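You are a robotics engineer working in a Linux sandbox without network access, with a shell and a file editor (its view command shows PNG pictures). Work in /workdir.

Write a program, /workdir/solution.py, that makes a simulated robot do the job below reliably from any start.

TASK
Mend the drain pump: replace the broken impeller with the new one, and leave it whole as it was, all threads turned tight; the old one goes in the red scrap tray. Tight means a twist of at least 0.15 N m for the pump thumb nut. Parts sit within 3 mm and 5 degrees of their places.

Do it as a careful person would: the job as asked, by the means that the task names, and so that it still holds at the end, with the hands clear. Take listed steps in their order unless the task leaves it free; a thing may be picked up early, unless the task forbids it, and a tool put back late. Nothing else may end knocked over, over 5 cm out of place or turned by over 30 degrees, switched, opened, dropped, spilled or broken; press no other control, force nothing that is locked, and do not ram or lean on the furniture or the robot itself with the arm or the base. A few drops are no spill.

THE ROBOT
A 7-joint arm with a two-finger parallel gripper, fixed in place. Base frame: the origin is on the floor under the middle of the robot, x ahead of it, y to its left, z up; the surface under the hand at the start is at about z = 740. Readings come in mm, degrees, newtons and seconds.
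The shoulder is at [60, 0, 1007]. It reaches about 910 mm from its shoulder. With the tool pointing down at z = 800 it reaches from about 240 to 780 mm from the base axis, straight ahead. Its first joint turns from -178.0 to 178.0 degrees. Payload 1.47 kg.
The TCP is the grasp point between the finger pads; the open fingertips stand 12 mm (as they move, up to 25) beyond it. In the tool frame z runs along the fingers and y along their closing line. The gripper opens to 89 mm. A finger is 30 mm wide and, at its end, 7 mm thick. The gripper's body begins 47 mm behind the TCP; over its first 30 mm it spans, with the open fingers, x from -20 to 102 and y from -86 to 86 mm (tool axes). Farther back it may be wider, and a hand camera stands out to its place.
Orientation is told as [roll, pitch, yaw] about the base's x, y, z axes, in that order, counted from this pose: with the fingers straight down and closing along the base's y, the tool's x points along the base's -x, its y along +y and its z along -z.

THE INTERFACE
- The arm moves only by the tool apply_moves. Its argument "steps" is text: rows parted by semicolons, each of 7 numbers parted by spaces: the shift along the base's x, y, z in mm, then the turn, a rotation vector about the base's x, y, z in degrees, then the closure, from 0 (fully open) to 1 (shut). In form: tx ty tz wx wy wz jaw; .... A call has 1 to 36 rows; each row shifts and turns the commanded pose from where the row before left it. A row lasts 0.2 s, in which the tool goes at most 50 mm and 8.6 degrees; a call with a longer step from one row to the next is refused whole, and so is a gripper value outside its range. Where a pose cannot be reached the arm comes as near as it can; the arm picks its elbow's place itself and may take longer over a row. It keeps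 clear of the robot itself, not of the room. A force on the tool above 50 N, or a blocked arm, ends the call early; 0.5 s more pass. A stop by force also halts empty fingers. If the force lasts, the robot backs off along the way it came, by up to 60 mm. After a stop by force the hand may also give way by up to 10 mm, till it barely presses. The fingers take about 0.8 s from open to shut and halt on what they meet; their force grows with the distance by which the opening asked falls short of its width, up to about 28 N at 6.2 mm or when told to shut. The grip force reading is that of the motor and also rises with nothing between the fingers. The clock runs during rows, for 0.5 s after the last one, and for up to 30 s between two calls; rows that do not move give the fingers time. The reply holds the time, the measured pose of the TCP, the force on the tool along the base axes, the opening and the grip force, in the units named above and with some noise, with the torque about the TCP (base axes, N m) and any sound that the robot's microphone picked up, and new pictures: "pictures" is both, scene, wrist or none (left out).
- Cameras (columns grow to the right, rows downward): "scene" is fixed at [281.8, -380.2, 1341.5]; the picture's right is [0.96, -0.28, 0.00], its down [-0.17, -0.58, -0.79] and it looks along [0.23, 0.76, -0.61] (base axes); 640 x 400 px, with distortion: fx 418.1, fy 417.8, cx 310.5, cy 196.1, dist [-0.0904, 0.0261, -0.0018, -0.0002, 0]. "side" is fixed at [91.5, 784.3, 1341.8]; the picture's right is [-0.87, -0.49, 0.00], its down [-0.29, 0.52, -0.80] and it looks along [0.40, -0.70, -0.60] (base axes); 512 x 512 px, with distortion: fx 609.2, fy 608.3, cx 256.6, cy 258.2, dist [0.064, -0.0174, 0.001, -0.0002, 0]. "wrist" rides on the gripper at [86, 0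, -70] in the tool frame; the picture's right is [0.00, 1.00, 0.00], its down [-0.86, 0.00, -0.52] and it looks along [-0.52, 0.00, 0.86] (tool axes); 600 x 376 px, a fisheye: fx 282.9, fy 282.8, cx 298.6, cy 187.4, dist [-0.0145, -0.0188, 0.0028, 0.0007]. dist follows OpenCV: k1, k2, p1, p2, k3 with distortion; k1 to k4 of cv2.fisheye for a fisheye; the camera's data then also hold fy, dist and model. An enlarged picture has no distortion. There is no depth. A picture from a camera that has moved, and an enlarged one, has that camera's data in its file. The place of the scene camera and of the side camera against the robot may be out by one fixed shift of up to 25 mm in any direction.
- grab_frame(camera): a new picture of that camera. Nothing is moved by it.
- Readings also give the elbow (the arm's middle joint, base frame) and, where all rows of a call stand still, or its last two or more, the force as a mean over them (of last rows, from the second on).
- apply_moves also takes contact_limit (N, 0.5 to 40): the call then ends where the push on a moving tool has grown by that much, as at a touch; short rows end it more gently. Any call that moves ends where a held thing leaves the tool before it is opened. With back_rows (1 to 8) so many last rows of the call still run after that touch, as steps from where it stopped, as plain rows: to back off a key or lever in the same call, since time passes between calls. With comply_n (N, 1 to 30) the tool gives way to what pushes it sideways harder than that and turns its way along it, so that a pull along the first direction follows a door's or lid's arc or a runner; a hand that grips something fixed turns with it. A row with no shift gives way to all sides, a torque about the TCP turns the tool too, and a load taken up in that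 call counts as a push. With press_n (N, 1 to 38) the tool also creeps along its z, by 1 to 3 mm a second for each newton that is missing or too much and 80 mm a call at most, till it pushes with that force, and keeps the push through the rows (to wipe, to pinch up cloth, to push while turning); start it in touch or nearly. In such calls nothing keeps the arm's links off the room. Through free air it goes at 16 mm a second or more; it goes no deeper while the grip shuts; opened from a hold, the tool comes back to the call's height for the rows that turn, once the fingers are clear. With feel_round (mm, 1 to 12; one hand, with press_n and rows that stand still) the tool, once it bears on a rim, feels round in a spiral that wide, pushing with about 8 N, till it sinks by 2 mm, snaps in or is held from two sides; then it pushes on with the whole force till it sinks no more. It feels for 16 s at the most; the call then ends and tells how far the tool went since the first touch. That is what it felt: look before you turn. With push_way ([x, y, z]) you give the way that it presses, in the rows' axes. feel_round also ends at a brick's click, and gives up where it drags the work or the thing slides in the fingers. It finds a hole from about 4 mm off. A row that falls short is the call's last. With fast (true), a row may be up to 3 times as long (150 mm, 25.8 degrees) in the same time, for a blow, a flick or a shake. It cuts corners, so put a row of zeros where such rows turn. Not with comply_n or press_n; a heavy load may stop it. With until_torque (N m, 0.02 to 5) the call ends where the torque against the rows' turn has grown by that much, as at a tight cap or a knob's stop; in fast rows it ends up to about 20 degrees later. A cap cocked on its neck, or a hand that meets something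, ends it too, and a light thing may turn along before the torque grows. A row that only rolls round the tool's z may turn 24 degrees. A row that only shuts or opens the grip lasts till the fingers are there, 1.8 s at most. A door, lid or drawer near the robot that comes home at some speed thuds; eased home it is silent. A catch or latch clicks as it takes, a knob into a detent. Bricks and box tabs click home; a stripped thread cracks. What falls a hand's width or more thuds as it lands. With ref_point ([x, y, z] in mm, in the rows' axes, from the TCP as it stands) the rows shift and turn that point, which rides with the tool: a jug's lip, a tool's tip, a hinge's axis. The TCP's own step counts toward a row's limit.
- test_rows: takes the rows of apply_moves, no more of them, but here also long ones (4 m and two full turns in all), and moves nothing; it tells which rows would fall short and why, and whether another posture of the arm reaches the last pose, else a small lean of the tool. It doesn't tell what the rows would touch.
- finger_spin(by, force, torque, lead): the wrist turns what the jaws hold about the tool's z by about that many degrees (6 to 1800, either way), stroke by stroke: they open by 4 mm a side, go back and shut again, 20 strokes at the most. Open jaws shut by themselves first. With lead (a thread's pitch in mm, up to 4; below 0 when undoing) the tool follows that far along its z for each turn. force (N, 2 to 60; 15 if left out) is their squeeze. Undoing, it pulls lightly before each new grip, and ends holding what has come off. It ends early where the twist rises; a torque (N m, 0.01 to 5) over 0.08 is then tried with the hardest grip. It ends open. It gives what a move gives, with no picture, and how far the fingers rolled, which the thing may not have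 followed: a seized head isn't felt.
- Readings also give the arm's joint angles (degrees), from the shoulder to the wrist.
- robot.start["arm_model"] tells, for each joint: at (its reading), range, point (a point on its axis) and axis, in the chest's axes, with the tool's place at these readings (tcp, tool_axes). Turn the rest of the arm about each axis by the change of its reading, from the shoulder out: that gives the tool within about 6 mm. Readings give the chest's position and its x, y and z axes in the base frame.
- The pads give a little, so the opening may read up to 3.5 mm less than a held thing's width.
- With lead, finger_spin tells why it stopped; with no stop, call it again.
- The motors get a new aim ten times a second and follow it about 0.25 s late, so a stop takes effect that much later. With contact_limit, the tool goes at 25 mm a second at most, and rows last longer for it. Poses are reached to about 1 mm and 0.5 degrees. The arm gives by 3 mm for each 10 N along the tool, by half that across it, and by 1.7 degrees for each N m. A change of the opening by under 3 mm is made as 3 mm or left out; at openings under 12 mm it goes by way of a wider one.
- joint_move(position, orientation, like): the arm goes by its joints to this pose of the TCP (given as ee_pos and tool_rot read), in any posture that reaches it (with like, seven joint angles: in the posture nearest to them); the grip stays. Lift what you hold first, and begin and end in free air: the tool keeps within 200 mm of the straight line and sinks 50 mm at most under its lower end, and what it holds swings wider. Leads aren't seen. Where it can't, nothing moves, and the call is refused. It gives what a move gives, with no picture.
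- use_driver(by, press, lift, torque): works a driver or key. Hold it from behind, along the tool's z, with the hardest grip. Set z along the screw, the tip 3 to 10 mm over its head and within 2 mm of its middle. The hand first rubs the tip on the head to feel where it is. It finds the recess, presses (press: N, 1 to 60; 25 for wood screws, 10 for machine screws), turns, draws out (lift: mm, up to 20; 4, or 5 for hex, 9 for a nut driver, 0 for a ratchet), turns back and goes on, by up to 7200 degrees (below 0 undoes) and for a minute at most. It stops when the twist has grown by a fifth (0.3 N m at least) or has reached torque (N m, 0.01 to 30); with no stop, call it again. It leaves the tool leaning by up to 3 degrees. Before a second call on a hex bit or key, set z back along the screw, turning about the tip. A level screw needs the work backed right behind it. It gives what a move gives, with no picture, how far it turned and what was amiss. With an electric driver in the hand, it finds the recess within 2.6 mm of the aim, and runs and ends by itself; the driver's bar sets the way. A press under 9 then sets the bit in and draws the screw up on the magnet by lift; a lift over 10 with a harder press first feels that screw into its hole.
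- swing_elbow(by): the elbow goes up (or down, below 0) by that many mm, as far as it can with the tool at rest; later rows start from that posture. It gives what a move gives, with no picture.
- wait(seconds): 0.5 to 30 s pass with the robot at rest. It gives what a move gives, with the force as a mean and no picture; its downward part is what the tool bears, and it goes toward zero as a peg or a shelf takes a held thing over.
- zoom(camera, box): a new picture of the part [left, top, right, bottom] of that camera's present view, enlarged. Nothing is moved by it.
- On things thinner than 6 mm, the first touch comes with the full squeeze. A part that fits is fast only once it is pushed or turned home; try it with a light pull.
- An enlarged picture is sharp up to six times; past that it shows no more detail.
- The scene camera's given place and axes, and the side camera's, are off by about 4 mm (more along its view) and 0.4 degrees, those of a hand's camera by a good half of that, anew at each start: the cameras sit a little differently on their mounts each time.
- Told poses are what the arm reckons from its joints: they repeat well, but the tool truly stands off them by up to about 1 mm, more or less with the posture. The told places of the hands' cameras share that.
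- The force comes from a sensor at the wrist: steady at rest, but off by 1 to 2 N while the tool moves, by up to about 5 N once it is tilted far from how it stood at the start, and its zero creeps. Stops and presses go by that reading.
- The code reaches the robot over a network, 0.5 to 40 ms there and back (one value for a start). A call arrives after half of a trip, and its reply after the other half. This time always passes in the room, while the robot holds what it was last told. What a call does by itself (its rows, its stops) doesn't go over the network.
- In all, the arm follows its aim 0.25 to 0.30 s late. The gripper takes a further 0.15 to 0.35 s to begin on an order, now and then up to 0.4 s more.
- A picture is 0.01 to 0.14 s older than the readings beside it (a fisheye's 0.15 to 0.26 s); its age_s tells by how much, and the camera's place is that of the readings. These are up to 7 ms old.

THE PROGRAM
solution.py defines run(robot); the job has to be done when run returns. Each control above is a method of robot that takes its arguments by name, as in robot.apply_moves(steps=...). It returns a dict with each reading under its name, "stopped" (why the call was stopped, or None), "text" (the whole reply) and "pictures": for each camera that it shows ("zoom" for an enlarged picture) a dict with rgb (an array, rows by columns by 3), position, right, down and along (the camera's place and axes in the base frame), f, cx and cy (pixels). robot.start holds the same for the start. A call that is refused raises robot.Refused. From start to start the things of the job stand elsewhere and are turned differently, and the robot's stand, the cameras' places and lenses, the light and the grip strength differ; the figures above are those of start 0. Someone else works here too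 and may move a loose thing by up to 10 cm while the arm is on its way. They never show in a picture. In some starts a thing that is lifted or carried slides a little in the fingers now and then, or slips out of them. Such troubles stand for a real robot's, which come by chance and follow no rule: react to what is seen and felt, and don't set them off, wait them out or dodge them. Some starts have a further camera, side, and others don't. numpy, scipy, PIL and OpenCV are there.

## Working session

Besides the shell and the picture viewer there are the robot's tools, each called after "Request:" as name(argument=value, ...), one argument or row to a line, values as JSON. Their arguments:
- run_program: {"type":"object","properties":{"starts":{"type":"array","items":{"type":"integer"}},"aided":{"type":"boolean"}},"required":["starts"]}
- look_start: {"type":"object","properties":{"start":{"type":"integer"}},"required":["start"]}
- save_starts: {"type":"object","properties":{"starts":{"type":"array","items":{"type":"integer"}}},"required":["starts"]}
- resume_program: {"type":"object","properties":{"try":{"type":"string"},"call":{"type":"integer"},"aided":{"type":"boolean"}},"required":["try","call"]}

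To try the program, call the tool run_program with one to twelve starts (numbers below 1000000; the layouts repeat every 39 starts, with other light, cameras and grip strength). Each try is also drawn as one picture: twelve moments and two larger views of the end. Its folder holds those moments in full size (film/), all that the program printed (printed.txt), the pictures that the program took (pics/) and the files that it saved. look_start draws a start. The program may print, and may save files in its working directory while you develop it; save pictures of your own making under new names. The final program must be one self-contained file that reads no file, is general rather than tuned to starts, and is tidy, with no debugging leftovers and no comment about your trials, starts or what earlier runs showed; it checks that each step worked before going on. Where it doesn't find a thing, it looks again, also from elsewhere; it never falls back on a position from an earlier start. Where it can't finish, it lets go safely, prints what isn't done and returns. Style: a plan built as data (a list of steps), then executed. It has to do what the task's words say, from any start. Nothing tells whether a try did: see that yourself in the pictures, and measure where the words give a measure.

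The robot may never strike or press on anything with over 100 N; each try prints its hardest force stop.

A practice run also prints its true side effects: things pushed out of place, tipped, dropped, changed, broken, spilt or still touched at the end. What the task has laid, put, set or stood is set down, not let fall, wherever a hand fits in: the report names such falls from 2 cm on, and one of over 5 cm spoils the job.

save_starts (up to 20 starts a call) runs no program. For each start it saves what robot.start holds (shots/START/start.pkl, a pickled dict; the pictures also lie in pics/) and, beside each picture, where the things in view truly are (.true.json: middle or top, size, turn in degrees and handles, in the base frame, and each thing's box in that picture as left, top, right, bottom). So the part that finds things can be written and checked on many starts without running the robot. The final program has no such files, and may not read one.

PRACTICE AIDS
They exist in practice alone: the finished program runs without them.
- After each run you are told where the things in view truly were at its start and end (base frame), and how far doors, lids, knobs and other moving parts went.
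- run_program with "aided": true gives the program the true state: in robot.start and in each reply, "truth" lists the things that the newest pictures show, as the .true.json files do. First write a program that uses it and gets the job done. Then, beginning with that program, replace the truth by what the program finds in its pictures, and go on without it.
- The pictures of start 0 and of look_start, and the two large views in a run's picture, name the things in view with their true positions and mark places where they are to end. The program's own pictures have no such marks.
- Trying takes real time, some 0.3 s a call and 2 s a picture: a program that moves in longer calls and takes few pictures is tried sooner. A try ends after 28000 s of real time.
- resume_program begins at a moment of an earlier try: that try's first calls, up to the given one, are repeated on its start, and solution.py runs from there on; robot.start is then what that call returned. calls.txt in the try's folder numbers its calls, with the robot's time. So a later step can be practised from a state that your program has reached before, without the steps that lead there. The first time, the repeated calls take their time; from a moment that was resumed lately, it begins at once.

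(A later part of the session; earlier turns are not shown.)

```bash
cd /workdir; cat src/f_bench.py src/g_grips.py
```

```text
# ---------------------------------------------------------------- finding things on the bench

def greenness(rgb):
    red, green, blue = np.moveaxis(rgb, -1, 0)
    return np.where(green > red, (2 * green - red - blue) / (red + green + blue + 20), 0)


def is_red(rgb):
    return rgb[..., 0] > 1.3 * rgb[..., 1:].max(-1) + 10


def is_blue(rgb):
    return (rgb[..., 2] > 1.3 * rgb[..., 0] + 5) & (rgb[..., 2] > 1.1 * rgb[..., 1])


def is_tawny(rgb):
    return (rgb[..., 0] > 1.3 * rgb[..., 2]) & (rgb[..., 1] > 1.15 * rgb[..., 2]) & (rgb[..., 1] > 0.6 * rgb[..., 0])


def is_brass(rgb):
    return is_tawny(rgb) | (rgb[..., :2].min(-1) > 235)


def is_pale(rgb):
    return (rgb.min(-1) > 0.72 * rgb.max(-1)) & (rgb.min(-1) > 50) & (greenness(rgb) < 0.06)


def grid(middle, span, step):
    """Level cells about a point; columns run along x and rows along y."""
    ticks = np.arange(-span, span + step / 2, step)
    return np.stack([*np.meshgrid(ticks, ticks), np.zeros((len(ticks),) * 2)], -1) + middle


def shifted(image, by):
    return cv2.warpAffine(image, np.float32([[1, 0, -by[0]], [0, 1, -by[1]]]), image.shape[::-1])


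def spot(views, part, middle, span):
    """Likely places of a part's foot at the height of middle, best first, by the edge and colour of its round top."""
    edge_radius, tint_radius, height = part.ring
    step = max(span / 300, 0.8)
    cells = grid(np.add(middle, [0, 0, height]), span, step)
    total, count = 0, 0.3
    for view in views:
        rgb, seen = view.colours_at(cells)
        (dx, dy), tint = slopes_of(rgb), (part.tint(rgb) & seen).astype(np.float32)
        edge_share, tint_share = 0, 0
        for way in map(heading, range(0, 180, 15)):
            across = np.linalg.norm(dx * way[0] + dy * way[1], axis=-1)
            along = np.linalg.norm(dx * way[1] - dy * way[0], axis=-1)
            edges = ((across - along) / (across + along + 0.015) * seen).astype(np.float32)
            for side in (way / step, -way / step):
                edge_share += shifted(edges, edge_radius * side) / 24
                tint_share += shifted(tint, tint_radius * side) / 24
        merit = edge_share * np.clip(tint_share / 0.6, 0, 1)
        total += ndimage.maximum_filter(merit, 5) if len(views) > 1 else merit
        count += seen
    merit = cv2.GaussianBlur(total / count, (0, 0), 0.8)
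    peaks = (merit == ndimage.maximum_filter(merit, int(20 / step))) & (merit > 0.08)
    return cells[peaks][np.argsort(-merit[peaks])] - [0, 0, height]


def patches(views, part, middle, span, heights):
    """Likely places of a part's middle however it lies, best first: where the views agree on a patch of its colour."""
    step = max(span / 200, 2.0)
    layers = np.array([grid([*middle[:2], TABLE_Z + height], span, step) for height in heights])
    votes, count = np.zeros(layers.shape[:3]), np.full(layers.shape[:3], 0.7)
    for view, (i, cells) in product(views, enumerate(layers)):
        rgb, seen = view.colours_at(cells)
        ground = cv2.medianBlur(rgb.astype(np.uint8), 2 * int(2 * part.radius / step) + 1).astype(np.float32)
        votes[i] += seen & part.tint(rgb) & (~part.tint(ground) | (rgb.mean(-1) > 1.08 * ground.mean(-1)))
        count[i] += seen
    blur = part.radius / step / 2
    merit = ndimage.gaussian_filter(votes / count, (0, blur, blur))
    merit -= 0.5 * ndimage.gaussian_filter(merit, (0, 3 * blur, 3 * blur))
    peaks = (merit == ndimage.maximum_filter(merit, (2 * len(heights), int(4 * blur), int(4 * blur)))) & (merit > 0.05)
    return layers[peaks][np.argsort(-merit[peaks])]


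def attitudes(part, step=18):
    """Turns about the part's middle, spread evenly over all the ways in which it may lie."""
    return np.array([frame(yaw=azimuth) @ frame(yaw=yaw, lean=(0, tilt)) @ frame((0, 0, -part.height / 2))
                     for tilt in range(0, 181, step)
                     for azimuth in np.arange(0, 360, step / max(np.sin(np.radians(tilt)), 0.01))
                     for yaw in (range(0, int(part.period), step) if part.period > 30 else [0])])


def fit_any_way(views, part, middle):
    """The best fit of a part whose middle is near a point, lying any way up but not within the table."""
    solids, step = with_all_edges(part.solids), part.radius / 12 + 0.6
    around = grid(middle, part.radius, step)
    clearest = sorted(views, key=lambda view: -view.shows(around).sum())[:2]
    starts = [start for view in clearest for start in sweep(view, solids, frame(middle), 6 * step, attitudes(part), 10, step)]
    freedom, reaches = part.freedom(10, 15), np.geomspace(2.5 * step, 0.5, 8)
    fits = [fit(views, solids, start, freedom, reaches) for start in starts]
    fits = [fit(views, solids, found.pose, freedom, reaches) for found in sorted(fits, key=lambda found: -found.score)[:6]]
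    return max(fits, key=lambda found: found.score * (cloud(solids, found.pose)[:, 2].min() > TABLE_Z - 3))


def find_square(cells, mask, size):
    """The pose of the square that the mask fills best, and how well it stands out, up to 1."""
    step = cells[0, 1, 0] - cells[0, 0, 0]
    around, best = grid(np.zeros(3), step * int(0.75 * size / step + 5), step), (-1.0, None)
    for yaw in range(0, 90, 3):
        extent = np.abs(around @ turn([0, 0, yaw])).max(-1) - size / 2
        inner, outer = (extent > -20) & (extent < 0), (extent > 2) & (extent < 18)
        merit = cv2.filter2D(mask.astype(np.float32), -1, inner / inner.sum() - outer / outer.sum())
        if merit.max() > best[0]:
            best = float(merit.max()), frame(cells.reshape(-1, 3)[merit.argmax()], yaw)
    return best[::-1]


class Bench:
    """A map of the table: where it is bare, where the trays lie and where tall things stand."""

    STEP = 4.0

    def __init__(self, views):
        self.cells = grid([550, 250, TABLE_Z], 640, self.STEP)
        colours, seen = (np.array(column) for column in zip(*(view.colours_at(self.cells) for view in views)))

        def mostly(masks):
            return seen.any(0) & ((masks & seen).sum(0) >= 0.45 * seen.sum(0))

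        green = np.array([cv2.blur(greenness(rgb), (3, 3)) for rgb in colours])
        usual = np.median(green[seen & (green > 0.05)])
        bare = ndimage.binary_opening(mostly(green > 0.55 * usual), iterations=2)
        labels, _ = ndimage.label(bare)
        self.bare = labels == np.bincount(labels[bare]).argmax()
        self.top = np.zeros(bare.shape, np.uint8)
        cv2.fillConvexPoly(self.top, cv2.convexHull(cv2.findNonZero(self.bare.astype(np.uint8))), 1)
        self.top = self.top.astype(bool)
        self.room, self.inland = (ndimage.distance_transform_edt(mask) * self.STEP for mask in (self.bare, self.top))
        covered, red = self.top & ~bare, mostly(is_red(colours))
        self.scrap_tray, self.scrap_merit = find_square(self.cells, red, SCRAP_TRAY)
        self.parts_tray, _ = find_square(self.cells, covered & ~red, PARTS_TRAY)
        for pose, size in ((self.scrap_tray, SCRAP_TRAY), (self.parts_tray, PARTS_TRAY)):
            covered &= ~within(pose, size + 24, self.cells)
        self.covered, self.tall = covered, np.zeros_like(covered)

    def mark_tall(self, pump):
        """Whatever hides much of the table, apart from the trays and the pump, counts as tall."""
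        beyond_pump = apart(self.cells, pump[:3, 3]) > 110
        labels, _ = ndimage.label(ndimage.binary_opening(self.covered & beyond_pump, iterations=4))
        self.tall = (labels > 0) & (np.bincount(labels.ravel())[labels] * self.STEP ** 2 > 12000)

    def tall_points(self):
        heights = (45 + 1.4 * self.STEP * ndimage.distance_transform_edt(self.tall | ~self.top)).clip(0, 270)
        chosen = self.tall[::3, ::3]
        return at_height(self.cells[::3, ::3][chosen][:, :2], TABLE_Z + heights[::3, ::3][chosen])

    def may_hold(self, point):
        """Whether a small part could lie there."""
        column, row = np.round((point[:2] - self.cells[0, 0, :2]) / self.STEP).astype(int).clip(0, len(self.top) - 1)
        return self.top[row, column] and not self.tall[row, column] and apart(point, SHOULDER) < FARTHEST


def within(pose, size, points):
    return np.abs(moved(inverse(pose), points)[..., :2]).max(-1) < size / 2


# ---------------------------------------------------------------- the parts and how to hold them

@dataclass(eq=False)
class Part:
    name: str
    solids: list
    tint: object            # tells the part's colour from others
    ring: tuple             # its round top: the radius of an edge, a radius that shows the colour, the height
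    radius: float           # of its footprint
    height: float
    period: float           # the turn after which it looks the same
    handles: tuple          # the widths across which it can be held, each with its height; the usual one first
    hold: float             # the TCP's height over its foot in the usual grip
    grips: tuple            # the hand's yaws in that grip
    seat: np.ndarray        # its place on the pump
    entry: float            # its height over the seat as it meets the studs or the shaft
    seatings: tuple = (0,)  # the yaws at which it may sit there
    loose: float = 0.0      # how high over the seat it comes to rest when set on
    mounted: bool = True
    rest: float = 0.0       # how high over the seat it stands now
    pose: np.ndarray = None
    fallen: bool = False    # it may lie any way up

    def freedom(self, shift, tilt=0):
        """How far a fit may move the part, along and about its own axes."""
        return shift, shift, shift if tilt else 3, tilt, tilt, max(tilt, 5) * (self.period > 30)

    def middle(self, pose):
        return moved(pose, [0, 0, self.height / 2])


@dataclass
class Grip:
    pose: np.ndarray  # the part's, in the hand
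    width: float

    def hand_at(self, pose):
        return pose @ inverse(self.pose)

    def solids(self):
        return [*fingers(self.width + GAPE), *HAND_BODY]

    def way_out(self, part):
        """How far the opened hand has to back off to be clear of the part."""
        return cloud(part.solids, self.pose)[:, 2].max() + finger_reach(self.width) + 12

    def standing_lean(self):
        """The hand's lean about its own axes, within its limits, at which the part is most nearly upright."""
        return frame(lean=np.clip(-yaw_and_lean(self.pose)[1], (-10, LEANS[0]), (10, LEANS[-1])))


def make_parts():
    def nut(name, x):
        yaws = tuple(range(0, 360, 30))
        return Part(name, NUT, is_brass, (11.5, 7.5, 21), radius=12, height=21, period=30, handles=((23.7, 15),),
                    hold=32, grips=yaws, seat=frame((x, 0, 100)), entry=15, seatings=yaws, loose=THREAD_LENGTH)

    def wheel(name, vanes, tint, hold, mounted):
        return Part(name, impeller(vanes), tint, (20, 14, 3.5), radius=20, height=23, period=360 / len(vanes),
                    handles=((15, 19), (40, 2)), hold=hold, grips=vanes, seat=frame((0, 0, 67)), entry=13,
                    seatings=vanes, loose=2.5, mounted=mounted)

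    parts = [
        nut('first nut', -STUD_X),
        nut('second nut', STUD_X),
        Part('cover', COVER, is_blue, (8.9, 10.6, 34), radius=60, height=34, period=180, handles=((26.5, 28), (58.3, 3)),
             hold=33.5, grips=(0, 180), seat=frame((0, 0, 94)), entry=21),
        Part('housing', HOUSING, is_pale, (24, 26.5, 32), radius=60, height=32, period=360, handles=((58, 24), (58, 12)),
             hold=39.4, grips=(43, 137, 223, 317), seat=frame((0, 0, 62)), entry=27),
        wheel('old impeller', (0, 180), is_tawny, 34.5, mounted=True),
        wheel('new impeller', (0, 90, 180, 270), is_pale, 38.7, mounted=False),
    ]
    return {part.name: part for part in parts}


def usual_grips(part):
    return [Grip(inverse(frame((0, 0, part.hold), yaw)), part.handles[0][0]) for yaw in part.grips]


def leaning_grips(part):
    """Ways to hold a part that lies tilted, far off or hemmed in: each with a cost, low where it can be stood up well."""
    points, tilt = cloud(part.solids, part.pose), tilt_of(part.pose)
    if 8 < tilt < 172:
        yaws = bearing(part.pose[:3, 2]) + np.array([0, 180])
    else:
        yaws = easy_yaw(part.pose[:3, 3]) + np.arange(-165, 180, 15)
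    for (width, height), yaw, lean in product(part.handles, yaws, LEANS):
        hand = frame(moved(part.pose, [0, 0, height]), yaw) @ frame(lean=(0, lean))
        local, grip = moved(inverse(hand), points), Grip(inverse(hand) @ part.pose, width)
        standing = grip.standing_lean()
        beside = local[(np.abs(local[:, 1]) > width / 2 + 1.2) & (np.abs(local[:, 1]) < (width + GAPE) / 2 + 9)]
        for aside in np.arange(-12, 13, 1.5):
            depth = min(14, -1 - beside[np.abs(beside[:, 0] - aside) < 16, 2].max(initial=-100))
            for up, spare in ((hand[2, :3], 1.5), (standing[2, :3], -4)):
                depth = min(depth, (aside * up[0] - 15 * abs(up[0]) - (local @ up).min() - spare) / up[2])
            if depth > 1.5:
                cost = tilt_of(standing @ grip.pose) + 0.3 * (abs(lean) + tilt_of(standing)) - 4 * min(depth, 15 - abs(aside), 7)
                yield cost, Grip(frame((-aside, 0, depth - finger_reach(width))) @ grip.pose, width)
```

```bash
cd /workdir; sed -n 1,340p src/h_job.py
```

```text
# ---------------------------------------------------------------- the job

SURVEYS = [[(450, -80, 1090), (450, 230, 1090), (440, 520, 1090)], [(480, 80, 1110), (470, 390, 1110), (400, 600, 1090)]]
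BENCH_MIDDLE = (550, 250)
ON_TABLE = (5, 5, 0, 0, 0, 5)
ON_BENCH = (5, 5, 3, 0, 0, 5)
ON_PUMP = (0.5, 0.5, 4, 0, 0, 3)
IN_HAND = (1.5, 1, 3, 0.5, 3, 8)
MOUNT_FREEDOM = (3, 3, 3, 0.3, 0.3, 0.3)
GOOD_FIT, FAIR_FIT = 0.55, 0.45
CRUISE_HEIGHT = TABLE_Z + PUMP_TOP + 40
STROKE = 180.0
STROKE_LEAD = THREAD_PITCH * STROKE / 360
SNUG, TIGHT = 0.12, 0.18


class Job:
    def __init__(self, robot):
        self.arm, self.parts = Arm(robot), make_parts()
        self.bench = self.pump = self.held = self.grip = None
        self.surveys, self.overview = 0, []

    # ------------------------------------------------------------ what stands where

    def pump_solids(self, without=None):
        mounted = [part for part in self.parts.values() if part.mounted and part is not without]
        return MOTOR + [solid for part in mounted for solid in placed(part.solids, raised(part.seat, part.rest))]

    def loose_parts(self, without=None):
        return [part for part in self.parts.values()
                if not part.mounted and part.pose is not None and part not in (without, self.held)]

    def held_pose(self):
        return self.arm.hand @ self.grip.pose

    def obstacles(self, without=None):
        """Points on everything that stands on the table."""
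        return np.vstack([self.bench.tall_points(), moved(self.pump, PLATE_TOP), cloud(self.pump_solids(without), self.pump),
                          *[cloud(other.solids, other.pose) for other in self.loose_parts(without)]])

    def clearance(self, hand, grip, points):
        """How far the hand, opened for the grip, keeps from the points."""
        points = moved(inverse(hand), points[np.linalg.norm(points - hand[:3, 3], axis=1) < 340])
        return min(solid.distance(points).min(initial=100) for solid in grip.solids())

    # ------------------------------------------------------------ getting about

    def travel(self, goal):
        """Take the empty hand up, across above the pump's height, and down."""
        height = max(CRUISE_HEIGHT, goal[2, 3])
        if apart(self.arm.position, goal[:3, 3]) > 10 or length(turn_from(self.arm.hand, goal)) > 10:
            self.arm.rise_to(CRUISE_HEIGHT)
            self.arm.right_posture()
            if height > goal[2, 3] + 2:
                self.arm.go(raised(goal, height - goal[2, 3]), rest=0)
        self.arm.go(goal, rest=2)

    def passing_height(self, hand, points):
        """The TCP's height at which the hand and the held part pass over all that is, or may have been put, there."""
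        part, pose = self.held, hand @ self.grip.pose
        tops = [TABLE_Z + TRAY_RIM, *points[apart(points, part.middle(pose)) < part.radius + 20, 2],
                *[TABLE_Z + other.height for other in self.loose_parts()
                  if apart(other.pose[:3, 3], pose[:3, 3]) < other.radius + part.radius + 120]]
        hand = raised(hand, min(max(tops), TABLE_Z + PUMP_TOP) + 10 - cloud(part.solids, pose)[:, 2].min())
        while hand[2, 3] < CRUISE_HEIGHT and self.clearance(hand, self.grip, points) < 12:
            hand = raised(hand, 8)
        return hand[2, 3]

    def carry(self, goal):
        """Take the held part to a pose of the hand, no higher than need be, since it could fall."""
        points = self.obstacles()
        if self.passing_height(self.arm.aim, points) > self.arm.aim[2, 3] + 15:
            self.arm.feel_to(raised(self.arm.aim, 15), 10.0, 5.0)
        path = [self.arm.aim, *self.arm.path_to(goal, 20.0)]
        heights = ndimage.maximum_filter1d([self.passing_height(hand, points) for hand in path], 3)
        self.arm.go_through([*[raised(hand, height - hand[2, 3]) for hand, height in zip(path, heights)], goal])

    def viewpoint(self, place, aside=0):
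        """A pose of the hand from which the camera looks down on a place."""
        way, points = outward(place), self.obstacles()
        for back, height in ((30, 180), (80, 200), (130, 230)):
            back = max(back, apart(place, SHOULDER) - 740)
            position = np.append(place[:2], TABLE_Z + height) - back * heading(way) + aside * heading(way + 90)
            hand = reachable(frame(position, easy_yaw(position), lean_out(position, 12 + back / 8)))
            if self.clearance(hand, Grip(np.eye(4), 60), points) > 20:
                break
        return hand

    # ------------------------------------------------------------ finding the pump

    def survey(self):
        """Take pictures of the whole bench from above; each time from other places."""
        places = SURVEYS[self.surveys % len(SURVEYS)]
        self.arm.rise_to(places[0][2])
        self.arm.right_posture()
        self.overview = []
        for i, place in enumerate(places):
            for lean in (15, 38)[::-1 if i % 2 else 1]:
                self.arm.go(frame(place, -180, (0, -lean)), rest=2)
                self.overview.append(self.arm.look())
        self.surveys += 1

    def view_over(self, place):
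        """The survey picture that shows a place from most nearly above."""
        views = [view for view in self.overview if view.shows(grid(place, 30, 30)).all()] or self.overview
        return min(views, key=lambda view: apart(view.camera()[:3, 3], place))

    def find_pump(self):
        cover = self.parts['cover']
        for _ in range(3):
            self.survey()
            self.bench = Bench(self.overview)
            places = spot(self.overview, cover, [*BENCH_MIDDLE, TABLE_Z + cover.seat[2, 3]], 600)[:2]
            fits = [search(self.view_over(place), self.pump_solids(), frame([*place[:2], TABLE_Z]), 8,
                           np.arange(0, 360, 5), ON_BENCH) for place in places]
            best = max(fits, key=lambda found: found.score, default=None)
            if best and best.score > GOOD_FIT and self.bench.scrap_merit > 0.6:
                self.pump = frame([*best.pose[:2, 3], TABLE_Z], yaw_of(best.pose))
                self.bench.mark_tall(self.pump)
                return
        raise Trouble('the pump and the scrap tray were not found')

    def calibrate(self):
        """Look at the pump from four sides, to learn its pose and how the camera really sits on the hand."""
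        solids = self.pump_solids()
        for _ in range(3):
            place, views = self.pump[:3, 3] + [0, 0, 190], []
            for wrist in (-120, -40, 40, 120):
                self.travel(frame(place, easy_yaw(place) + wrist))
                views.append(self.arm.look_at(cloud(solids, self.pump)))
            start = max((self.pump @ frame(yaw=flip) for flip in (0, 180)),
                        key=lambda pose: sum(is_red(view.colours_at(moved(pose, RED_BLOCK))[0]).sum() for view in views))
            start = search(views[1], solids, start, 10, np.arange(-6, 7, 3), ON_TABLE).pose
            found = fit(views, solids, start, ON_TABLE, (5, 4, 3, 2, 1.5, 1, 0.7, 0.5, 0.4, 0.4), MOUNT_FREEDOM)
            if found.score > 0.65:
                self.pump, self.arm.mount = found.pose, self.arm.mount + found.mount_change
                return
            self.find_pump()
        raise Trouble('the pump could not be measured')

    def look_at_pump(self, points):
        """A picture of the motor; the parts on it and in the hand, which have some play, only screen it."""
        view = self.arm.look_at(points)
        view.screens += placed(self.pump_solids()[len(MOTOR):], self.pump)
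        if self.held:
            view.screens += placed(self.held.solids, self.held_pose())
        return view

    def measure_pump(self):
        """Measure the pump's pose from where the hand is. Returns whether it was seen well."""
        view, freedom = self.look_at_pump(cloud(self.pump_solids(), self.pump)), (5, 5, 0.5, 0, 0, 5)
        start = frame([*self.pump[:2, 3], TABLE_Z], yaw_of(self.pump))
        found = fit([view], MOTOR, start, freedom)
        if found.score < 0.7:
            found = search(view, MOTOR, start, 12, np.arange(-8, 9, 2), freedom)
        if found.score > GOOD_FIT:
            self.pump = found.pose
        return found.score > GOOD_FIT

    def measure_stud(self, nut):
        """Correct the pump's pose by a close look at the stud under the held nut."""
        foot = self.pump @ frame((nut.seat[0, 3], 0, 0))
        view = self.look_at_pump(cloud([rod(12, 95, 125)], foot))
        found = fit([view], [STUD], foot, (1, 1, 0, 0, 0, 0), (1, 0.6, 0.4, 0.4))
        if found.score > GOOD_FIT:
            self.pump = found.pose @ inverse(foot) @ self.pump

    def refind_pump(self):
        """Look for the pump about its last place, from farther off."""
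        for side in (0, 60, -60):
            place = self.pump[:3, 3] + [0, 0, 250]
            self.travel(frame(place, easy_yaw(place) + side))
            found = search(self.arm.look(), self.pump_solids(), self.pump, 110, np.arange(-40, 41, 8), ON_TABLE)
            if found.score > GOOD_FIT:
                self.pump = found.pose
                return
        raise Trouble('the pump was lost from sight')

    # ------------------------------------------------------------ finding the parts

    def recognise(self, view, part, place):
        """Fit a part that stands upright near the place, turned any way."""
        yaws = np.arange(-part.period / 2, part.period / 2, 6) if part.period > 30 else [0]
        start = frame(place, 0 if part.pose is None else yaw_of(part.pose))
        return search(view, part.solids, start, 6, yaws, part.freedom(5))

    def unclaimed(self, places, part):
        """The places, apart from those where another part is known to be."""
        poses = [(other, other.pose) for other in self.loose_parts(part)]
        poses += [(other, self.pump @ other.seat) for other in self.parts.values() if other.mounted]
        taken = [other.middle(pose) for other, pose in poses if other.tint is part.tint]
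        return [place for place in places
                if apart(place, SHOULDER) < FARTHEST and all(length(place - other) > 25 for other in taken)]

    def upright_places(self, views, part, middle, span):
        places = self.unclaimed(spot(views, part, [*middle[:2], TABLE_Z + 2], span), part)
        return [place for place in places if self.bench.may_hold(place)]

    def look_near(self, part, place):
        """Look for a loose part about a place, from up to three sides. Returns the pictures that show it, if any."""
        views, around = [], [np.append(place[:2], TABLE_Z) + 140 * heading(angle) for angle in range(0, 360, 30)]
        for aside in (0, -90, 90):
            self.travel(self.viewpoint(place, aside))
            views.append(self.arm.look_at(np.array(around)))
            views[-1].screens += placed(self.pump_solids(), self.pump)
            for candidate in [] if part.fallen else self.upright_places(views[-1:], part, place, 140)[:2]:
                found = self.recognise(views[-1], part, candidate)
                if found.score > GOOD_FIT:
                    part.pose = found.pose
                    return views[-1:]
        heights = range(10, 130 if apart(place, self.pump[:3, 3]) < 200 else 30, 12)
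        for candidate in self.unclaimed(patches(views, part, place, 160, heights), part)[:3]:
            found = fit_any_way(views, part, candidate)
            if found.score > FAIR_FIT:
                part.pose, part.fallen = found.pose, tilt_of(found.pose) > 4
                if not part.fallen:
                    part.pose = frame(found.pose[:3, 3], yaw_of(found.pose))
                return views
        return None

    def places_to_look(self, part):
        """Where the part was last seen, then where the survey pictures show something like it."""
        if part.pose is not None:
            yield part.pose[:3, 3]
        for attempt in range(3):
            if attempt or part.pose is not None:
                self.survey()
            places = self.upright_places(self.overview, part, BENCH_MIDDLE, 600)[:5]
            scores = [self.recognise(self.view_over(place), part, place).score for place in places]
            yield from [places[i] for i in np.argsort(scores)[::-1] if scores[i] > FAIR_FIT][:2]
            places = self.unclaimed(patches(self.overview, part, BENCH_MIDDLE, 600, [12]), part)
            yield from [place for place in places if self.bench.may_hold(place)][:3]

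    def locate(self, part):
        """Find a loose part. Returns the pictures that show it."""
        for place in self.places_to_look(part):
            with suppress(Trouble):
                views = self.look_near(part, place)
                if views:
                    return views
        raise Trouble(f'the {part.name} was not found')

    def measure_part(self, part, views):
        """Measure a part once more, from close by. Returns whether it is still there."""
        if part.mounted:
            if not self.measure_pump():
                self.refind_pump()
                return False
            part.pose = self.pump @ raised(part.seat, part.rest)
            return True
        view = self.arm.look_at(cloud([rod(part.radius + 5, -10, part.height + 5)], part.pose))
        view.screens += placed(self.pump_solids(), self.pump)
        solids = with_all_edges(part.solids) if part.fallen else part.solids
        freedom = part.freedom(5, 3 * part.fallen)
        found = search(view, solids, part.pose, 5, [0], freedom)
        if found.score < (FAIR_FIT if part.fallen else GOOD_FIT):
            return False
        both = fit([view, *views], solids, found.pose, freedom)
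        part.pose = both.pose if part.fallen or both.score > 0.9 * found.score else found.pose
        return True

    def measure_grip(self):
        """Measure how the held part sits in the fingers, for it may have slid. Returns whether it was seen well."""
        part, pose = self.held, self.held_pose()
        view = self.arm.look_at(np.vstack([cloud(part.solids, raised(pose, by)) for by in (0, -10)]))
        freedom = IN_HAND if part.period > 30 else (*IN_HAND[:5], 0)
        foot = frame(self.grip.pose[:3, 3])
        attitude = inverse(foot) @ self.grip.pose
        yaws = np.arange(-12, 13, 2) if freedom[5] else [0]
        found = max((search(view, placed(part.solids, attitude), raised(self.arm.hand @ foot, -slide), 4, yaws, freedom)
                     for slide in (0, 6)), key=lambda found: found.score)
        if found.score > GOOD_FIT:
            self.grip.pose = inverse(self.arm.hand) @ found.pose @ attitude
        return found.score > GOOD_FIT

    def sits_on_pump(self, part):
        """Look whether the part is on its studs or shaft, from other sides too if need be, and note how high."""
        for side in (None, -50, 50):
            seat = self.pump @ part.seat
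            if side or apart(self.arm.position, seat[:3, 3]) > 30:
                self.travel(frame(seat[:3, 3] + [0, 0, part.hold + 45], easy_yaw(seat[:3, 3]) + (side or 0)))
            view = self.arm.look_at(np.vstack([cloud(part.solids, raised(seat, by)) for by in (-5, 15)]))
            view.screens += placed(self.pump_solids(part), self.pump)
            yaws = np.arange(0, part.period, 6) if 'impeller' in part.name else [0]
            found = max((search(view, part.solids, raised(seat, by), 2, yaws, ON_PUMP) for by in (0, 6)),
                        key=lambda found: found.score)
            height = found.pose[2, 3] - seat[2, 3]
            if found.score > GOOD_FIT and apart(found.pose[:3, 3], seat[:3, 3]) < 4 and height < part.entry - 3:
                part.mounted, part.fallen = True, False
                part.rest = part.loose if height < part.loose + 3 else height
                if 'impeller' in part.name:
                    part.seat = part.seat @ frame(yaw=yaw_of(found.pose) - yaw_of(seat))
                return True
        part.mounted, part.fallen = False, True
        return False

    def find_scrap_tray(self):
        """Measure the scrap tray from above, searching the bench if it has gone."""
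        for _ in range(3):
            place = self.bench.scrap_tray[:3, 3]
            self.travel(self.viewpoint(place))
            cells = grid(place + [0, 0, 8], 190, 2.0)
            rgb, seen = self.arm.look().colours_at(cells)
            tray, merit = find_square(cells, is_red(rgb) & seen, SCRAP_TRAY)
            if merit > 0.6:
                self.bench.scrap_tray = raised(tray, -8)
                return
            self.survey()
            self.bench.scrap_tray = Bench(self.overview).scrap_tray
        raise Trouble('the scrap tray was not found')

    def is_scrapped(self, part):
        self.locate(part)
        self.find_scrap_tray()
        return within(self.bench.scrap_tray, SCRAP_TRAY - 30, part.middle(part.pose))

    # ------------------------------------------------------------ taking and leaving

    def home(self, part, grip):
        """The hand's pose, the easiest for the wrist, in which the part is home on the pump."""
        hands = [grip.hand_at(self.pump @ part.seat @ frame(yaw=yaw)) for yaw in part.seatings]
        return min(hands, key=lambda hand: abs(wrist_turn(hand) - 10))

    def choose_grip(self, part, failed=()):
        """The usual grip where the hand has room and reach for it, else the best leaning one."""
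        points = self.obstacles(part)

        def strain(grip):
            hand = grip.hand_at(part.pose)
            tries = sum(apart(hand[:3, 3], other[:3, 3]) < 15 and abs(wrap(yaw_of(hand) - yaw_of(other), 180)) < 25
                        for other in failed)
            return abs(wrist_turn(hand)) + 1000 * (abs(wrist_turn(hand)) > 150) + 150 * tries

        def usual_cost(grip):
            cramped = max(0, 15 - self.clearance(grip.hand_at(part.pose), grip, points))
            return strain(grip) + 30 * cramped + 3 * max(0, abs(wrist_turn(self.home(part, grip))) - 120)

        def fits(grip, margin):
            hand = grip.hand_at(part.pose)
            return abs(wrist_turn(hand)) < 160 and spare_reach(hand) > margin and self.clearance(hand, grip, points) > margin
```

```bash
cd /workdir; sed -n 341,700p src/h_job.py; cat dev/hooks.py; cat dev/ed.py; cat /tmp/t.py
```

```text
        usual = sorted(usual_grips(part), key=usual_cost)
        if part.mounted:
            return usual[0]
        for grip in usual if tilt_of(part.pose) < 18 and len(failed) < 4 else []:
            if fits(grip, 1.5):
                return grip
        for _, grip in sorted(leaning_grips(part), key=lambda item: item[0] + strain(item[1]) / 10):
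            if fits(grip, 2.5) and self.clearance(grip.hand_at(part.pose), grip, cloud(part.solids, part.pose)) > 0.5:
                return grip
        raise Trouble(f'the hand cannot get at the {part.name}')

    def pick(self, part):
        """Find the part, look at it once more from close by, and shut the fingers on it."""
        failed = []
        for _ in range(8):
            part.fallen |= len(failed) > 1 and not part.mounted
            if part.mounted:
                part.pose, views = self.pump @ raised(part.seat, part.rest), []
            else:
                views = self.locate(part)
            self.grip = self.choose_grip(part, failed)
            way_out = self.grip.way_out(part)
            failed.append(self.grip.hand_at(part.pose))
            self.arm.open_to(self.grip.width + GAPE)
            with suppress(Trouble):
                self.travel(backed(failed[-1], way_out))
                if not self.measure_part(part, views):
                    continue
                hand = self.grip.hand_at(part.pose)
                self.arm.go(backed(hand, way_out - 6), 10.0)
                if self.arm.feel_to(hand, 5.0, 3.0) < 2.5 and self.arm.grip(self.grip.width):
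                    self.held, self.arm.width_held = part, self.arm.opening
                    self.grip.pose = inverse(self.arm.hand) @ part.pose
                    self.grip.pose[1, 3] = 0
                    return
                self.release(part)
        raise Trouble(f'the {part.name} could not be gripped')

    def release(self, part):
        """Open the fingers and draw them back off the part."""
        self.arm.open_to(self.grip.width + GAPE)
        self.held = None
        self.arm.feel_to(backed(self.arm.aim, self.grip.way_out(part)), 8.0, 5.0)

    def lift_off(self, part):
        """Draw the held part up off its studs or shaft."""
        start = self.arm.position[2]
        if 'impeller' in part.name:
            if not self.arm.bear(1, 42, lambda: self.arm.position[2] > start + 4 and self.arm.force[2] > -4):
                raise Trouble(f'the {part.name} does not come off')
        clear = self.grip.hand_at(raised(self.pump @ part.seat, part.entry + 4))
        for _ in range(3):
            if self.arm.position[2] > clear[2, 3] - 2 or self.arm.feel_to(clear, 10.0, 3.0) < 2:
                part.mounted = False
                return
        raise Trouble(f'the {part.name} sticks on the pump')

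    def resting_hand(self, place, yaw):
        """The pose, at this yaw, in which the hand sets the held part on a place, as upright as it can."""
        hand = frame(yaw=yaw) @ self.grip.standing_lean()
        pose = hand @ self.grip.pose
        lowest = min(cloud(self.held.solids, pose)[:, 2].min(), cloud(fingers(self.grip.width), hand)[:, 2].min())
        return frame(place - np.append(self.held.middle(pose)[:2], lowest)) @ hand

    def free_yaw(self, place, points):
        """A yaw at which the hand has room and reach to set the held part on a place, or None."""
        first = easy_yaw(place) if tilt_of(self.grip.pose) > 10 else yaw_of(self.home(self.held, self.grip))
        for yaw in first + np.array([0, 30, -30, 60, -60, 90, -90, 120, -120]):
            hand = self.resting_hand(place, yaw)
            if abs(wrist_turn(hand)) < 125 and spare_reach(hand) > 0 and self.clearance(hand, self.grip, points) > 14:
                return yaw
        return None

    def parking_spot(self, refused):
        """A place and a yaw for the held part on the bare table, close by and clear of the table's edge."""
        part, bench, points = self.held, self.bench, self.obstacles()
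        cells, room, inland = (field[::3, ::3] for field in (bench.cells, bench.room - part.radius, bench.inland))
        for other in self.loose_parts():
            room = np.minimum(room, apart(cells, other.pose[:3, 3]) - part.radius - other.radius - 5)
        for place in refused:
            room = np.minimum(room, apart(cells, place) - part.radius - 60)
        away = apart(cells, SHOULDER)
        cost = apart(cells, self.arm.position) + 8 * (25 - room).clip(0) + 2 * (100 - inland).clip(0)
        usable = (room > 4) & (away > 330) & (away < 705) & (apart(cells, self.pump[:3, 3]) > 125 + part.radius / 2)
        for place in cells[usable][np.argsort(cost[usable])][::2]:
            yaw = self.free_yaw(place, points)
            if yaw is not None:
                return place, yaw
        raise Trouble(f'there is no room to put the {part.name} down')

    def set_down(self, place, yaw):
        """Lower the held part and let it go. Returns False, still holding it, if something is in the way."""
        part = self.held
        self.measure_grip()
        for _ in range(2):
            if self.arm.feel_to(raised(self.resting_hand(place, yaw), -5), 3.5) < 5 + 8:
                pose = self.held_pose()
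                part.fallen = part.fallen or tilt_of(pose) > 4
                part.pose = pose if part.fallen else frame([*pose[:2, 3], place[2]], yaw_of(pose))
                self.release(part)
                return True
        return False

    def park(self):
        """Put the held part on the table. Returns whether it is known to stand upright."""
        part, refused = self.held, []
        for _ in range(4):
            place, yaw = self.parking_spot(refused)
            self.carry(raised(self.resting_hand(place, yaw), 24))
            if self.set_down(place, yaw):
                if part.fallen:
                    self.locate(part)
                return not part.fallen
            refused.append(place)
        raise Trouble(f'the {part.name} could not be put down')

    def scrap(self):
        """Put the held part in the middle of the scrap tray. Returns whether it is then seen in there."""
        part, middle = self.held, self.bench.scrap_tray[:3, 3] + [0, 0, TRAY_FLOOR]
        yaw = self.free_yaw(middle, self.obstacles())
        yaw = easy_yaw(middle) if yaw is None else yaw
        self.carry(raised(self.resting_hand(middle, yaw), 24))
        view = self.arm.look()
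        view.screens += placed(part.solids, self.held_pose())
        rgb, seen = view.colours_at(grid(middle, 30, 2.0))
        if not (is_red(rgb)[seen].sum() >= 0.6 * seen.sum() and self.set_down(middle, yaw)):
            self.park()
        return self.is_scrapped(part)

    def set_on(self, part):
        """Lower the held part over its studs or shaft, aiming by pictures of both. Returns whether it went on."""
        def over_seat(height):
            return raised(self.home(part, self.grip), height)

        def is_on():
            return self.arm.position[2] < over_seat(part.loose + 1.5)[2, 3]

        self.carry(over_seat(part.entry + 10))
        for _ in range(5):
            if not (self.measure_grip() and self.measure_pump()):
                return False
            if part.solids is NUT:
                self.measure_stud(part)
            if gap(self.arm.hand, over_seat(part.entry + 10)) < 4:
                self.arm.go(over_seat(part.entry + 3), 5.0)
                self.arm.feel_to(over_seat(-2), 5.0, 1.5)
                if not is_on():
                    self.arm.feel_round()
                if is_on():
                    return True
                self.arm.feel_to(raised(self.arm.aim, over_seat(part.entry + 4)[2, 3] - self.arm.aim[2, 3]), 10.0)
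            self.arm.go(over_seat(part.entry + 10), 10.0, rest=2)
        return False

    def mount(self):
        """Put the held part on the pump, pressing an impeller till it snaps. Returns whether it is then seen there."""
        def has_snapped():
            return 'snap' in self.arm.sounds

        part, self.arm.sounds = self.held, ''
        if tilt_of(self.grip.pose) > 4 or abs(wrist_turn(self.home(part, self.grip))) > 150:
            self.park()
            return False
        if not self.set_on(part):
            self.park()
            self.refind_pump()
            return False
        fast = 'impeller' not in part.name or has_snapped() or self.arm.bear(-1, 42, has_snapped)
        part.pose = self.held_pose()
        self.release(part)
        return self.sits_on_pump(part) and fast and part.rest == part.loose

    def moving(self, part, action):
        """Pick a part and do something with it, till that has worked. If it slips out of the fingers, find it again."""
        for _ in range(12):
            try:
                self.pick(part)
                if part.mounted:
                    self.lift_off(part)
                if action():
                    return
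            except Dropped:
                print(f'The {part.name} slipped out of the fingers.')
                part.pose, part.mounted, part.fallen = self.held_pose(), False, True
                self.release(part)
                if apart(part.pose[:3, 3], (self.pump @ part.seat)[:3, 3]) < 30:
                    self.sits_on_pump(part)
        raise Trouble(f'the {part.name} could not be brought to its place')

    # ------------------------------------------------------------ the threads

    def take_nut(self, nut, wrist):
        """Grip a nut on its stud, with the wrist turned to begin a stroke."""
        def hand():
            place = (self.pump @ nut.seat)[:3, 3] + [0, 0, nut.hold + nut.rest]
            return frame(place, easy_yaw(place) + wrist)

        self.grip = usual_grips(nut)[0]
        if length(self.arm.position - hand()[:3, 3]) < 6:
            self.arm.open_to(self.grip.width + 9)
            self.arm.roll(wrist - wrist_turn(self.arm.aim))
            self.arm.resume_aim()
            self.arm.go(hand(), rest=0)
            if self.arm.grip(self.grip.width):
                return
            self.release(nut)
        for _ in range(4):
            self.arm.open_to(self.grip.width + GAPE)
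            self.travel(raised(hand(), 28))
            if self.measure_part(nut, []):
                self.arm.go(raised(hand(), 20), 10.0)
                if self.arm.feel_to(hand(), 5.0, 3.0) < 2.5 and self.arm.grip(self.grip.width):
                    return
                self.release(nut)
        raise Trouble(f'the {nut.name} could not be gripped on its stud')

    def comes_away(self):
        """Try the held thing with a light pull, and set it back."""
        start = self.arm.position[2]
        self.arm.shift([0, 0, 2.5], stride=1.5, rest=2)
        loose = self.arm.position[2] - start > 1.3
        self.arm.shift([0, 0, -2.5], stride=1.5)
        return loose

    def unscrew(self, name):
        nut = self.parts[name]
        for _ in range(24):
            self.take_nut(nut, -STROKE / 2)
            self.arm.roll(STROKE, STROKE_LEAD)
            nut.rest = min(nut.rest + STROKE_LEAD, THREAD_LENGTH)
            if nut.rest == THREAD_LENGTH and self.comes_away():
                self.release(nut)
                return
        raise Trouble(f'the {name} does not come off its thread')

    def screw_down(self, name):
        nut = self.parts[name]
        for _ in range(24):
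            self.take_nut(nut, STROKE / 2)
            self.arm.shift([0, 0, -0.7])
            snug = self.arm.roll(-STROKE, -STROKE_LEAD, until_torque=SNUG)
            nut.rest = max(nut.rest - STROKE_LEAD, 0)
            if snug and nut.rest < 1:
                self.release(nut)
                nut.rest = 0
                return
        raise Trouble(f'the {name} does not draw down')

    def tighten(self, name):
        """Turn the nut as hard as the fingers can, then test that it withstands the twist."""
        nut = self.parts[name]
        for _ in range(8):
            self.take_nut(nut, STROKE / 2)
            self.arm.roll(-STROKE / 2)
            if self.arm.holds_twist(TIGHT):
                self.release(nut)
                return
        raise Trouble(f'the {name} does not get tight')

    # ------------------------------------------------------------ the plan's steps

    def fetch(self, name):
        """Find a part and, if the hand can only reach it leaning, stand it nearer."""
        part = self.parts[name]
        self.locate(part)
        if tilt_of(self.choose_grip(part).pose) > 4:
            self.moving(part, self.park)

    def take_off(self, name):
        self.moving(self.parts[name], self.park)

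    def throw_out(self, name):
        self.moving(self.parts[name], self.scrap)

    def put_on(self, name):
        self.moving(self.parts[name], self.mount)

    def leave(self):
        """Put down what is still held, and take the hand clear."""
        if self.held and not self.held.mounted:
            with suppress(Trouble, Dropped):
                self.park()
        if self.held:
            with suppress(Dropped):
                self.arm.feel_to(raised(self.arm.aim, TABLE_Z - self.arm.position[2]), 3.5)
            self.release(self.held)
        self.arm.open_to(self.arm.opening + 12)
        self.arm.rise_to(TABLE_Z + 250)


PLAN = [
    ('find the pump', Job.find_pump),
    ('measure the pump', Job.calibrate),
    ('bring the new impeller within reach', Job.fetch, 'new impeller'),
    ('undo the first nut', Job.unscrew, 'first nut'),
    ('take the first nut off', Job.take_off, 'first nut'),
    ('undo the second nut', Job.unscrew, 'second nut'),
    ('take the second nut off', Job.take_off, 'second nut'),
    ('take the cover off', Job.take_off, 'cover'),
    ('take the housing off', Job.take_off, 'housing'),
    ('put the old impeller in the scrap tray', Job.throw_out, 'old impeller'),
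    ('press the new impeller on', Job.put_on, 'new impeller'),
    ('put the housing on', Job.put_on, 'housing'),
    ('put the cover on', Job.put_on, 'cover'),
    ('put the first nut on', Job.put_on, 'first nut'),
    ('screw the first nut down', Job.screw_down, 'first nut'),
    ('put the second nut on', Job.put_on, 'second nut'),
    ('screw the second nut down', Job.screw_down, 'second nut'),
    ('tighten the first nut', Job.tighten, 'first nut'),
    ('tighten the second nut', Job.tighten, 'second nut'),
]


def run(robot):
    job = Job(robot)
    for i, (_, step, *arguments) in enumerate(PLAN):
        try:
            step(job, *arguments)
        except (Trouble, Dropped, robot.Refused) as trouble:
            print(f'Stopped: {trouble}. Not done: ' + '; '.join(item[0] for item in PLAN[i:]) + '.')
            break
    else:
        print('The pump is mended.')
    with suppress(Trouble, Dropped, robot.Refused):
        job.leave()


# ======== development hooks (not part of the final program)
import pickle as _pk, json as _js, time as _tm, traceback as _tb
_n = [0]; _truth = {}; _log = open('log.txt', 'w')
def note(*a): print(*a, file=_log); _log.flush()
class _Spy:
    def __init__(s, r): s._r = r; s.start = r.start; s.Refused = r.Refused; s.last = r.start; s._keep(r.start)
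    def _keep(s, rep):
        for t in rep.get('truth') or []:
            if 'centre' in t and 'nut' not in t['name']: _truth[t['name']] = t
    def __getattr__(s, name):
        def call(**kw):
            rep = getattr(s._r, name)(**kw); s._keep(rep)
            if name in ('grab_frame', 'zoom'):
                for cam, pic in rep['pictures'].items():
                    d = {k: v for k, v in pic.items() if k != 'rgb'}
                    d.update(jpg=cv2.imencode('.jpg', pic['rgb'][:, :, ::-1], [1, 97, cv2.IMWRITE_JPEG_SAMPLING_FACTOR, cv2.IMWRITE_JPEG_SAMPLING_FACTOR_444])[1], ee_pos=s.last['ee_pos'], tool_rot=s.last['tool_rot'], opening=s.last['opening'], truth=rep.get('truth'), mount=_arm[0].mount if _arm else np.zeros(6))
                    _pk.dump(d, open('v%03d.pkl' % _n[0], 'wb')); note('  PIC v%03d' % _n[0], cam, ' '.join('%s(%d,%d,%d y%d t%d)' % (t['name'].replace('pump ', '').replace('thumb ', '')[:3], *t['centre'], t['yaw'], t['tilt']) for t in rep.get('truth') or [] if 'centre' in t and ('pump' in t['name'] or 'impeller' in t['name']))); _n[0] += 1
            else:
                s.last = rep
                extra = [l for l in rep['text'].split('\n') if not l.startswith(('time', 'ee_pos', 'tool_rot', 'contact_f', 'wrist_t', 'opening', 'finger_f', 'joint', 'elbow', 'chest', 'mean force'))]
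                R = np.array([r.split() for r in kw['steps'].split(';')], float) if 'steps' in kw else None
                what = '%dx %s j%.2f' % (len(R), np.round(R[:, :6].sum(0), 1).tolist(), R[-1, 6]) if R is not None else name
                note('  t%.1f' % rep['time'], what, {k: v for k, v in kw.items() if k != 'steps'} or '', '->', rep['ee_pos'], rep['tool_rot'], 'F', rep.get('mean force', rep['contact_force']), 'T', rep['wrist_torque'], 'op', rep['opening'], 'j', [round(x) for x in rep['joint angles']], [e[:60] for e in extra] or '')
            return rep
        return call
_arm = []
_init = Arm.__init__
def _spy_init(s, robot): _init(s, robot); _arm.append(s)
Arm.__init__ = _spy_init
_run = run
def run(robot):
    try: _run(_Spy(robot))
    except Exception: print(_tb.format_exc()[-900:])
    finally: _js.dump(_truth, open('truth.json', 'w')); _log.close()
def _wrap_fit():
    global search
    real = search
    def search(view, solids, pose, *a):
        r = real(view, solids, pose, *a); y, l = yaw_and_lean(r.pose)
        note('    search n=%d' % len(solids), np.round(r.pose[:3, 3], 2), round(y, 2), np.round(l, 2), 'score %.2f' % r.score); return r
_wrap_fit()
def _trace(name):
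    real = getattr(Job, name)
    def f(s, *a, **k):
        note('#', name, [getattr(x, 'name', x) for x in a if isinstance(x, (str, Part))])
        r = real(s, *a, **k)
        if name in ('measure_pump', 'measure_stud', 'calibrate', 'find_pump'): note('    PUMP', np.round(s.pump[:3, 3], 2), round(yaw_of(s.pump), 2), r, np.round(s.arm.mount, 2) if name == 'calibrate' else '')
        if name in ('measure_grip', 'pick'): y, l = yaw_and_lean(s.grip.pose); note('    GRIP', np.round(s.grip.pose[:3, 3], 2), round(y, 2), np.round(l, 2), r)
        if name in ('set_on', 'set_down', 'sits_on_pump', 'is_scrapped'): note('    ->', name, r)
        return r
    setattr(Job, name, f); return real, f
_map = dict(_trace(n) for n in 'find_pump calibrate measure_pump measure_stud refind_pump look_near measure_grip pick lift_off set_down scrap set_on unscrew screw_down tighten take_off throw_out put_on release survey sits_on_pump carry find_scrap_tray is_scrapped'.split())
PLAN = [(t, _map.get(f, f), *a) for t, f, *a in PLAN]
np.set_printoptions(suppress=True)
_cb = fit
def fit(views, solids, pose, *a):
    r = _cb(views, solids, pose, *a)
    import sys
    if sys._getframe(1).f_code.co_name not in ('<genexpr>', '<listcomp>', 'search', 'fit_any_way'): note('    fit n=%d views=%d' % (len(solids), len(views)), np.round(r.pose[:3, 3], 2), round(yaw_of(r.pose), 2), 'score %.2f' % r.score)
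    return r
_faw = fit_any_way
def fit_any_way(views, part, middle):
    t = _tm.time(); r = _faw(views, part, middle)
    note('    ANYWAY', part.name, np.round(middle), '->', np.round(part.middle(r.pose), 1), 'tilt %.0f az %.0f score %.2f (%.0fs)' % (tilt_of(r.pose), bearing(r.pose[:3, 2]), r.score, _tm.time() - t)); return r
_cg = Job.choose_grip
def _choose(s, part, failed=()):
    t = _tm.time(); g = _cg(s, part, failed); h = g.hand_at(part.pose)
    if tilt_of(g.pose) > 1: note('    CHOSEN w', g.width, 'tilt0 %.0f' % tilt_of(part.pose), 'hand tilt %.0f wrist %.0f' % (tilt_of(h), wrist_turn(h)), 'after %.0f' % tilt_of(g.standing_lean() @ g.pose), np.round(g.pose[:3, 3], 1), '(%.0fs)' % (_tm.time() - t))
    return g
Job.choose_grip = _choose
_lo = Job.look_near
def _look(s, part, place):
    _pk.dump(dict(pump=s.pump, parts={k: (p.mounted, p.rest, p.pose, p.fallen) for k, p in s.parts.items()}, part=part.name, place=place), open('s%03d.pkl' % _n[0], 'wb')); return _lo(s, part, place)
Job.look_near = _look
def sub(f, a, b, n=1):
    f='/workdir/'+f; s=open(f).read(); assert s.count(a)>=1, (f,a); assert n==0 or s.count(a)==n, (f,a,s.count(a)); open(f,'w').write(s.replace(a,b))
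def between(f, a, b, new):
    f='/workdir/'+f; s=open(f).read(); i=s.index(a); j=s.index(b,i) if b else len(s); open(f,'w').write(s[:i]+new+s[j:])
g='src/h_job.py'; p='src/g_grips.py'; b='src/b_solids.py'; c='src/c_parts.py'; d='src/d_vision.py'; f='src/f_bench.py'; a='src/a_head.py'; e='src/e_arm.py'
exec(open('/workdir/dev/lib.py').read())
d='/workdir/runs/025_start58'
vs=[view(d+'/v%03d.pkl'%i) for i in range(6)]
j=Job.__new__(Job); j.parts=make_parts(); j.held=None
b=j.bench=Bench(vs); j.pump=frame([455,294,740],-110); b.mark_tall(j.pump)
def show(p,pose):
    p.pose=pose; p.mounted=False; t=time.time()
    try: g=j.choose_grip(p)
    except Trouble as e: print(p.name,'tilt',round(tilt_of(pose)),e); return
    h=g.hand_at(pose); hz=dict(p.handles); 
    print(p.name,'r',round(apart(pose[:3,3],SHOULDER)),'tilt',round(tilt_of(pose)),'w',g.width,'lean',round(tilt_of(h)),'wrist',round(wrist_turn(h)),'after',round(tilt_of(g.standing_lean()@g.pose)),'place lean',round(tilt_of(g.standing_lean())),'handle x,depth',np.round(moved(g.pose,[0,0,hz[g.width]])[[0,2]]+[0,finger_reach(g.width)],1),'low %.1f'%(cloud(g.solids(),h)[:,2].min()-740),'%.1fs'%(time.time()-t))
    p.pose=None
for r,y in ((740,0),(780,20),(820,45),(860,10),(880,30),(900,0),(910,45)): show(j.parts['new impeller'],frame([*(SHOULDER+r*heading(60))[:2],744],y))
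def lying(p,tilt,az,spin=0):
    P=frame(yaw=az)@frame(yaw=spin,lean=(0,tilt)); return frame([480,-100,740-cloud(p.solids,P)[:,2].min()])@P
for n,ts in (('first nut',((90,0),(180,0))),('new impeller',((128,45),(180,0))),('old impeller',((124,90),)),('cover',((122,70),(180,0))),('housing',((180,0),(90,60),(90,270),(95,140)))):
    for t,s in ts:
        for az in (0,100): show(j.parts[n],lying(j.parts[n],t,az,s))
```

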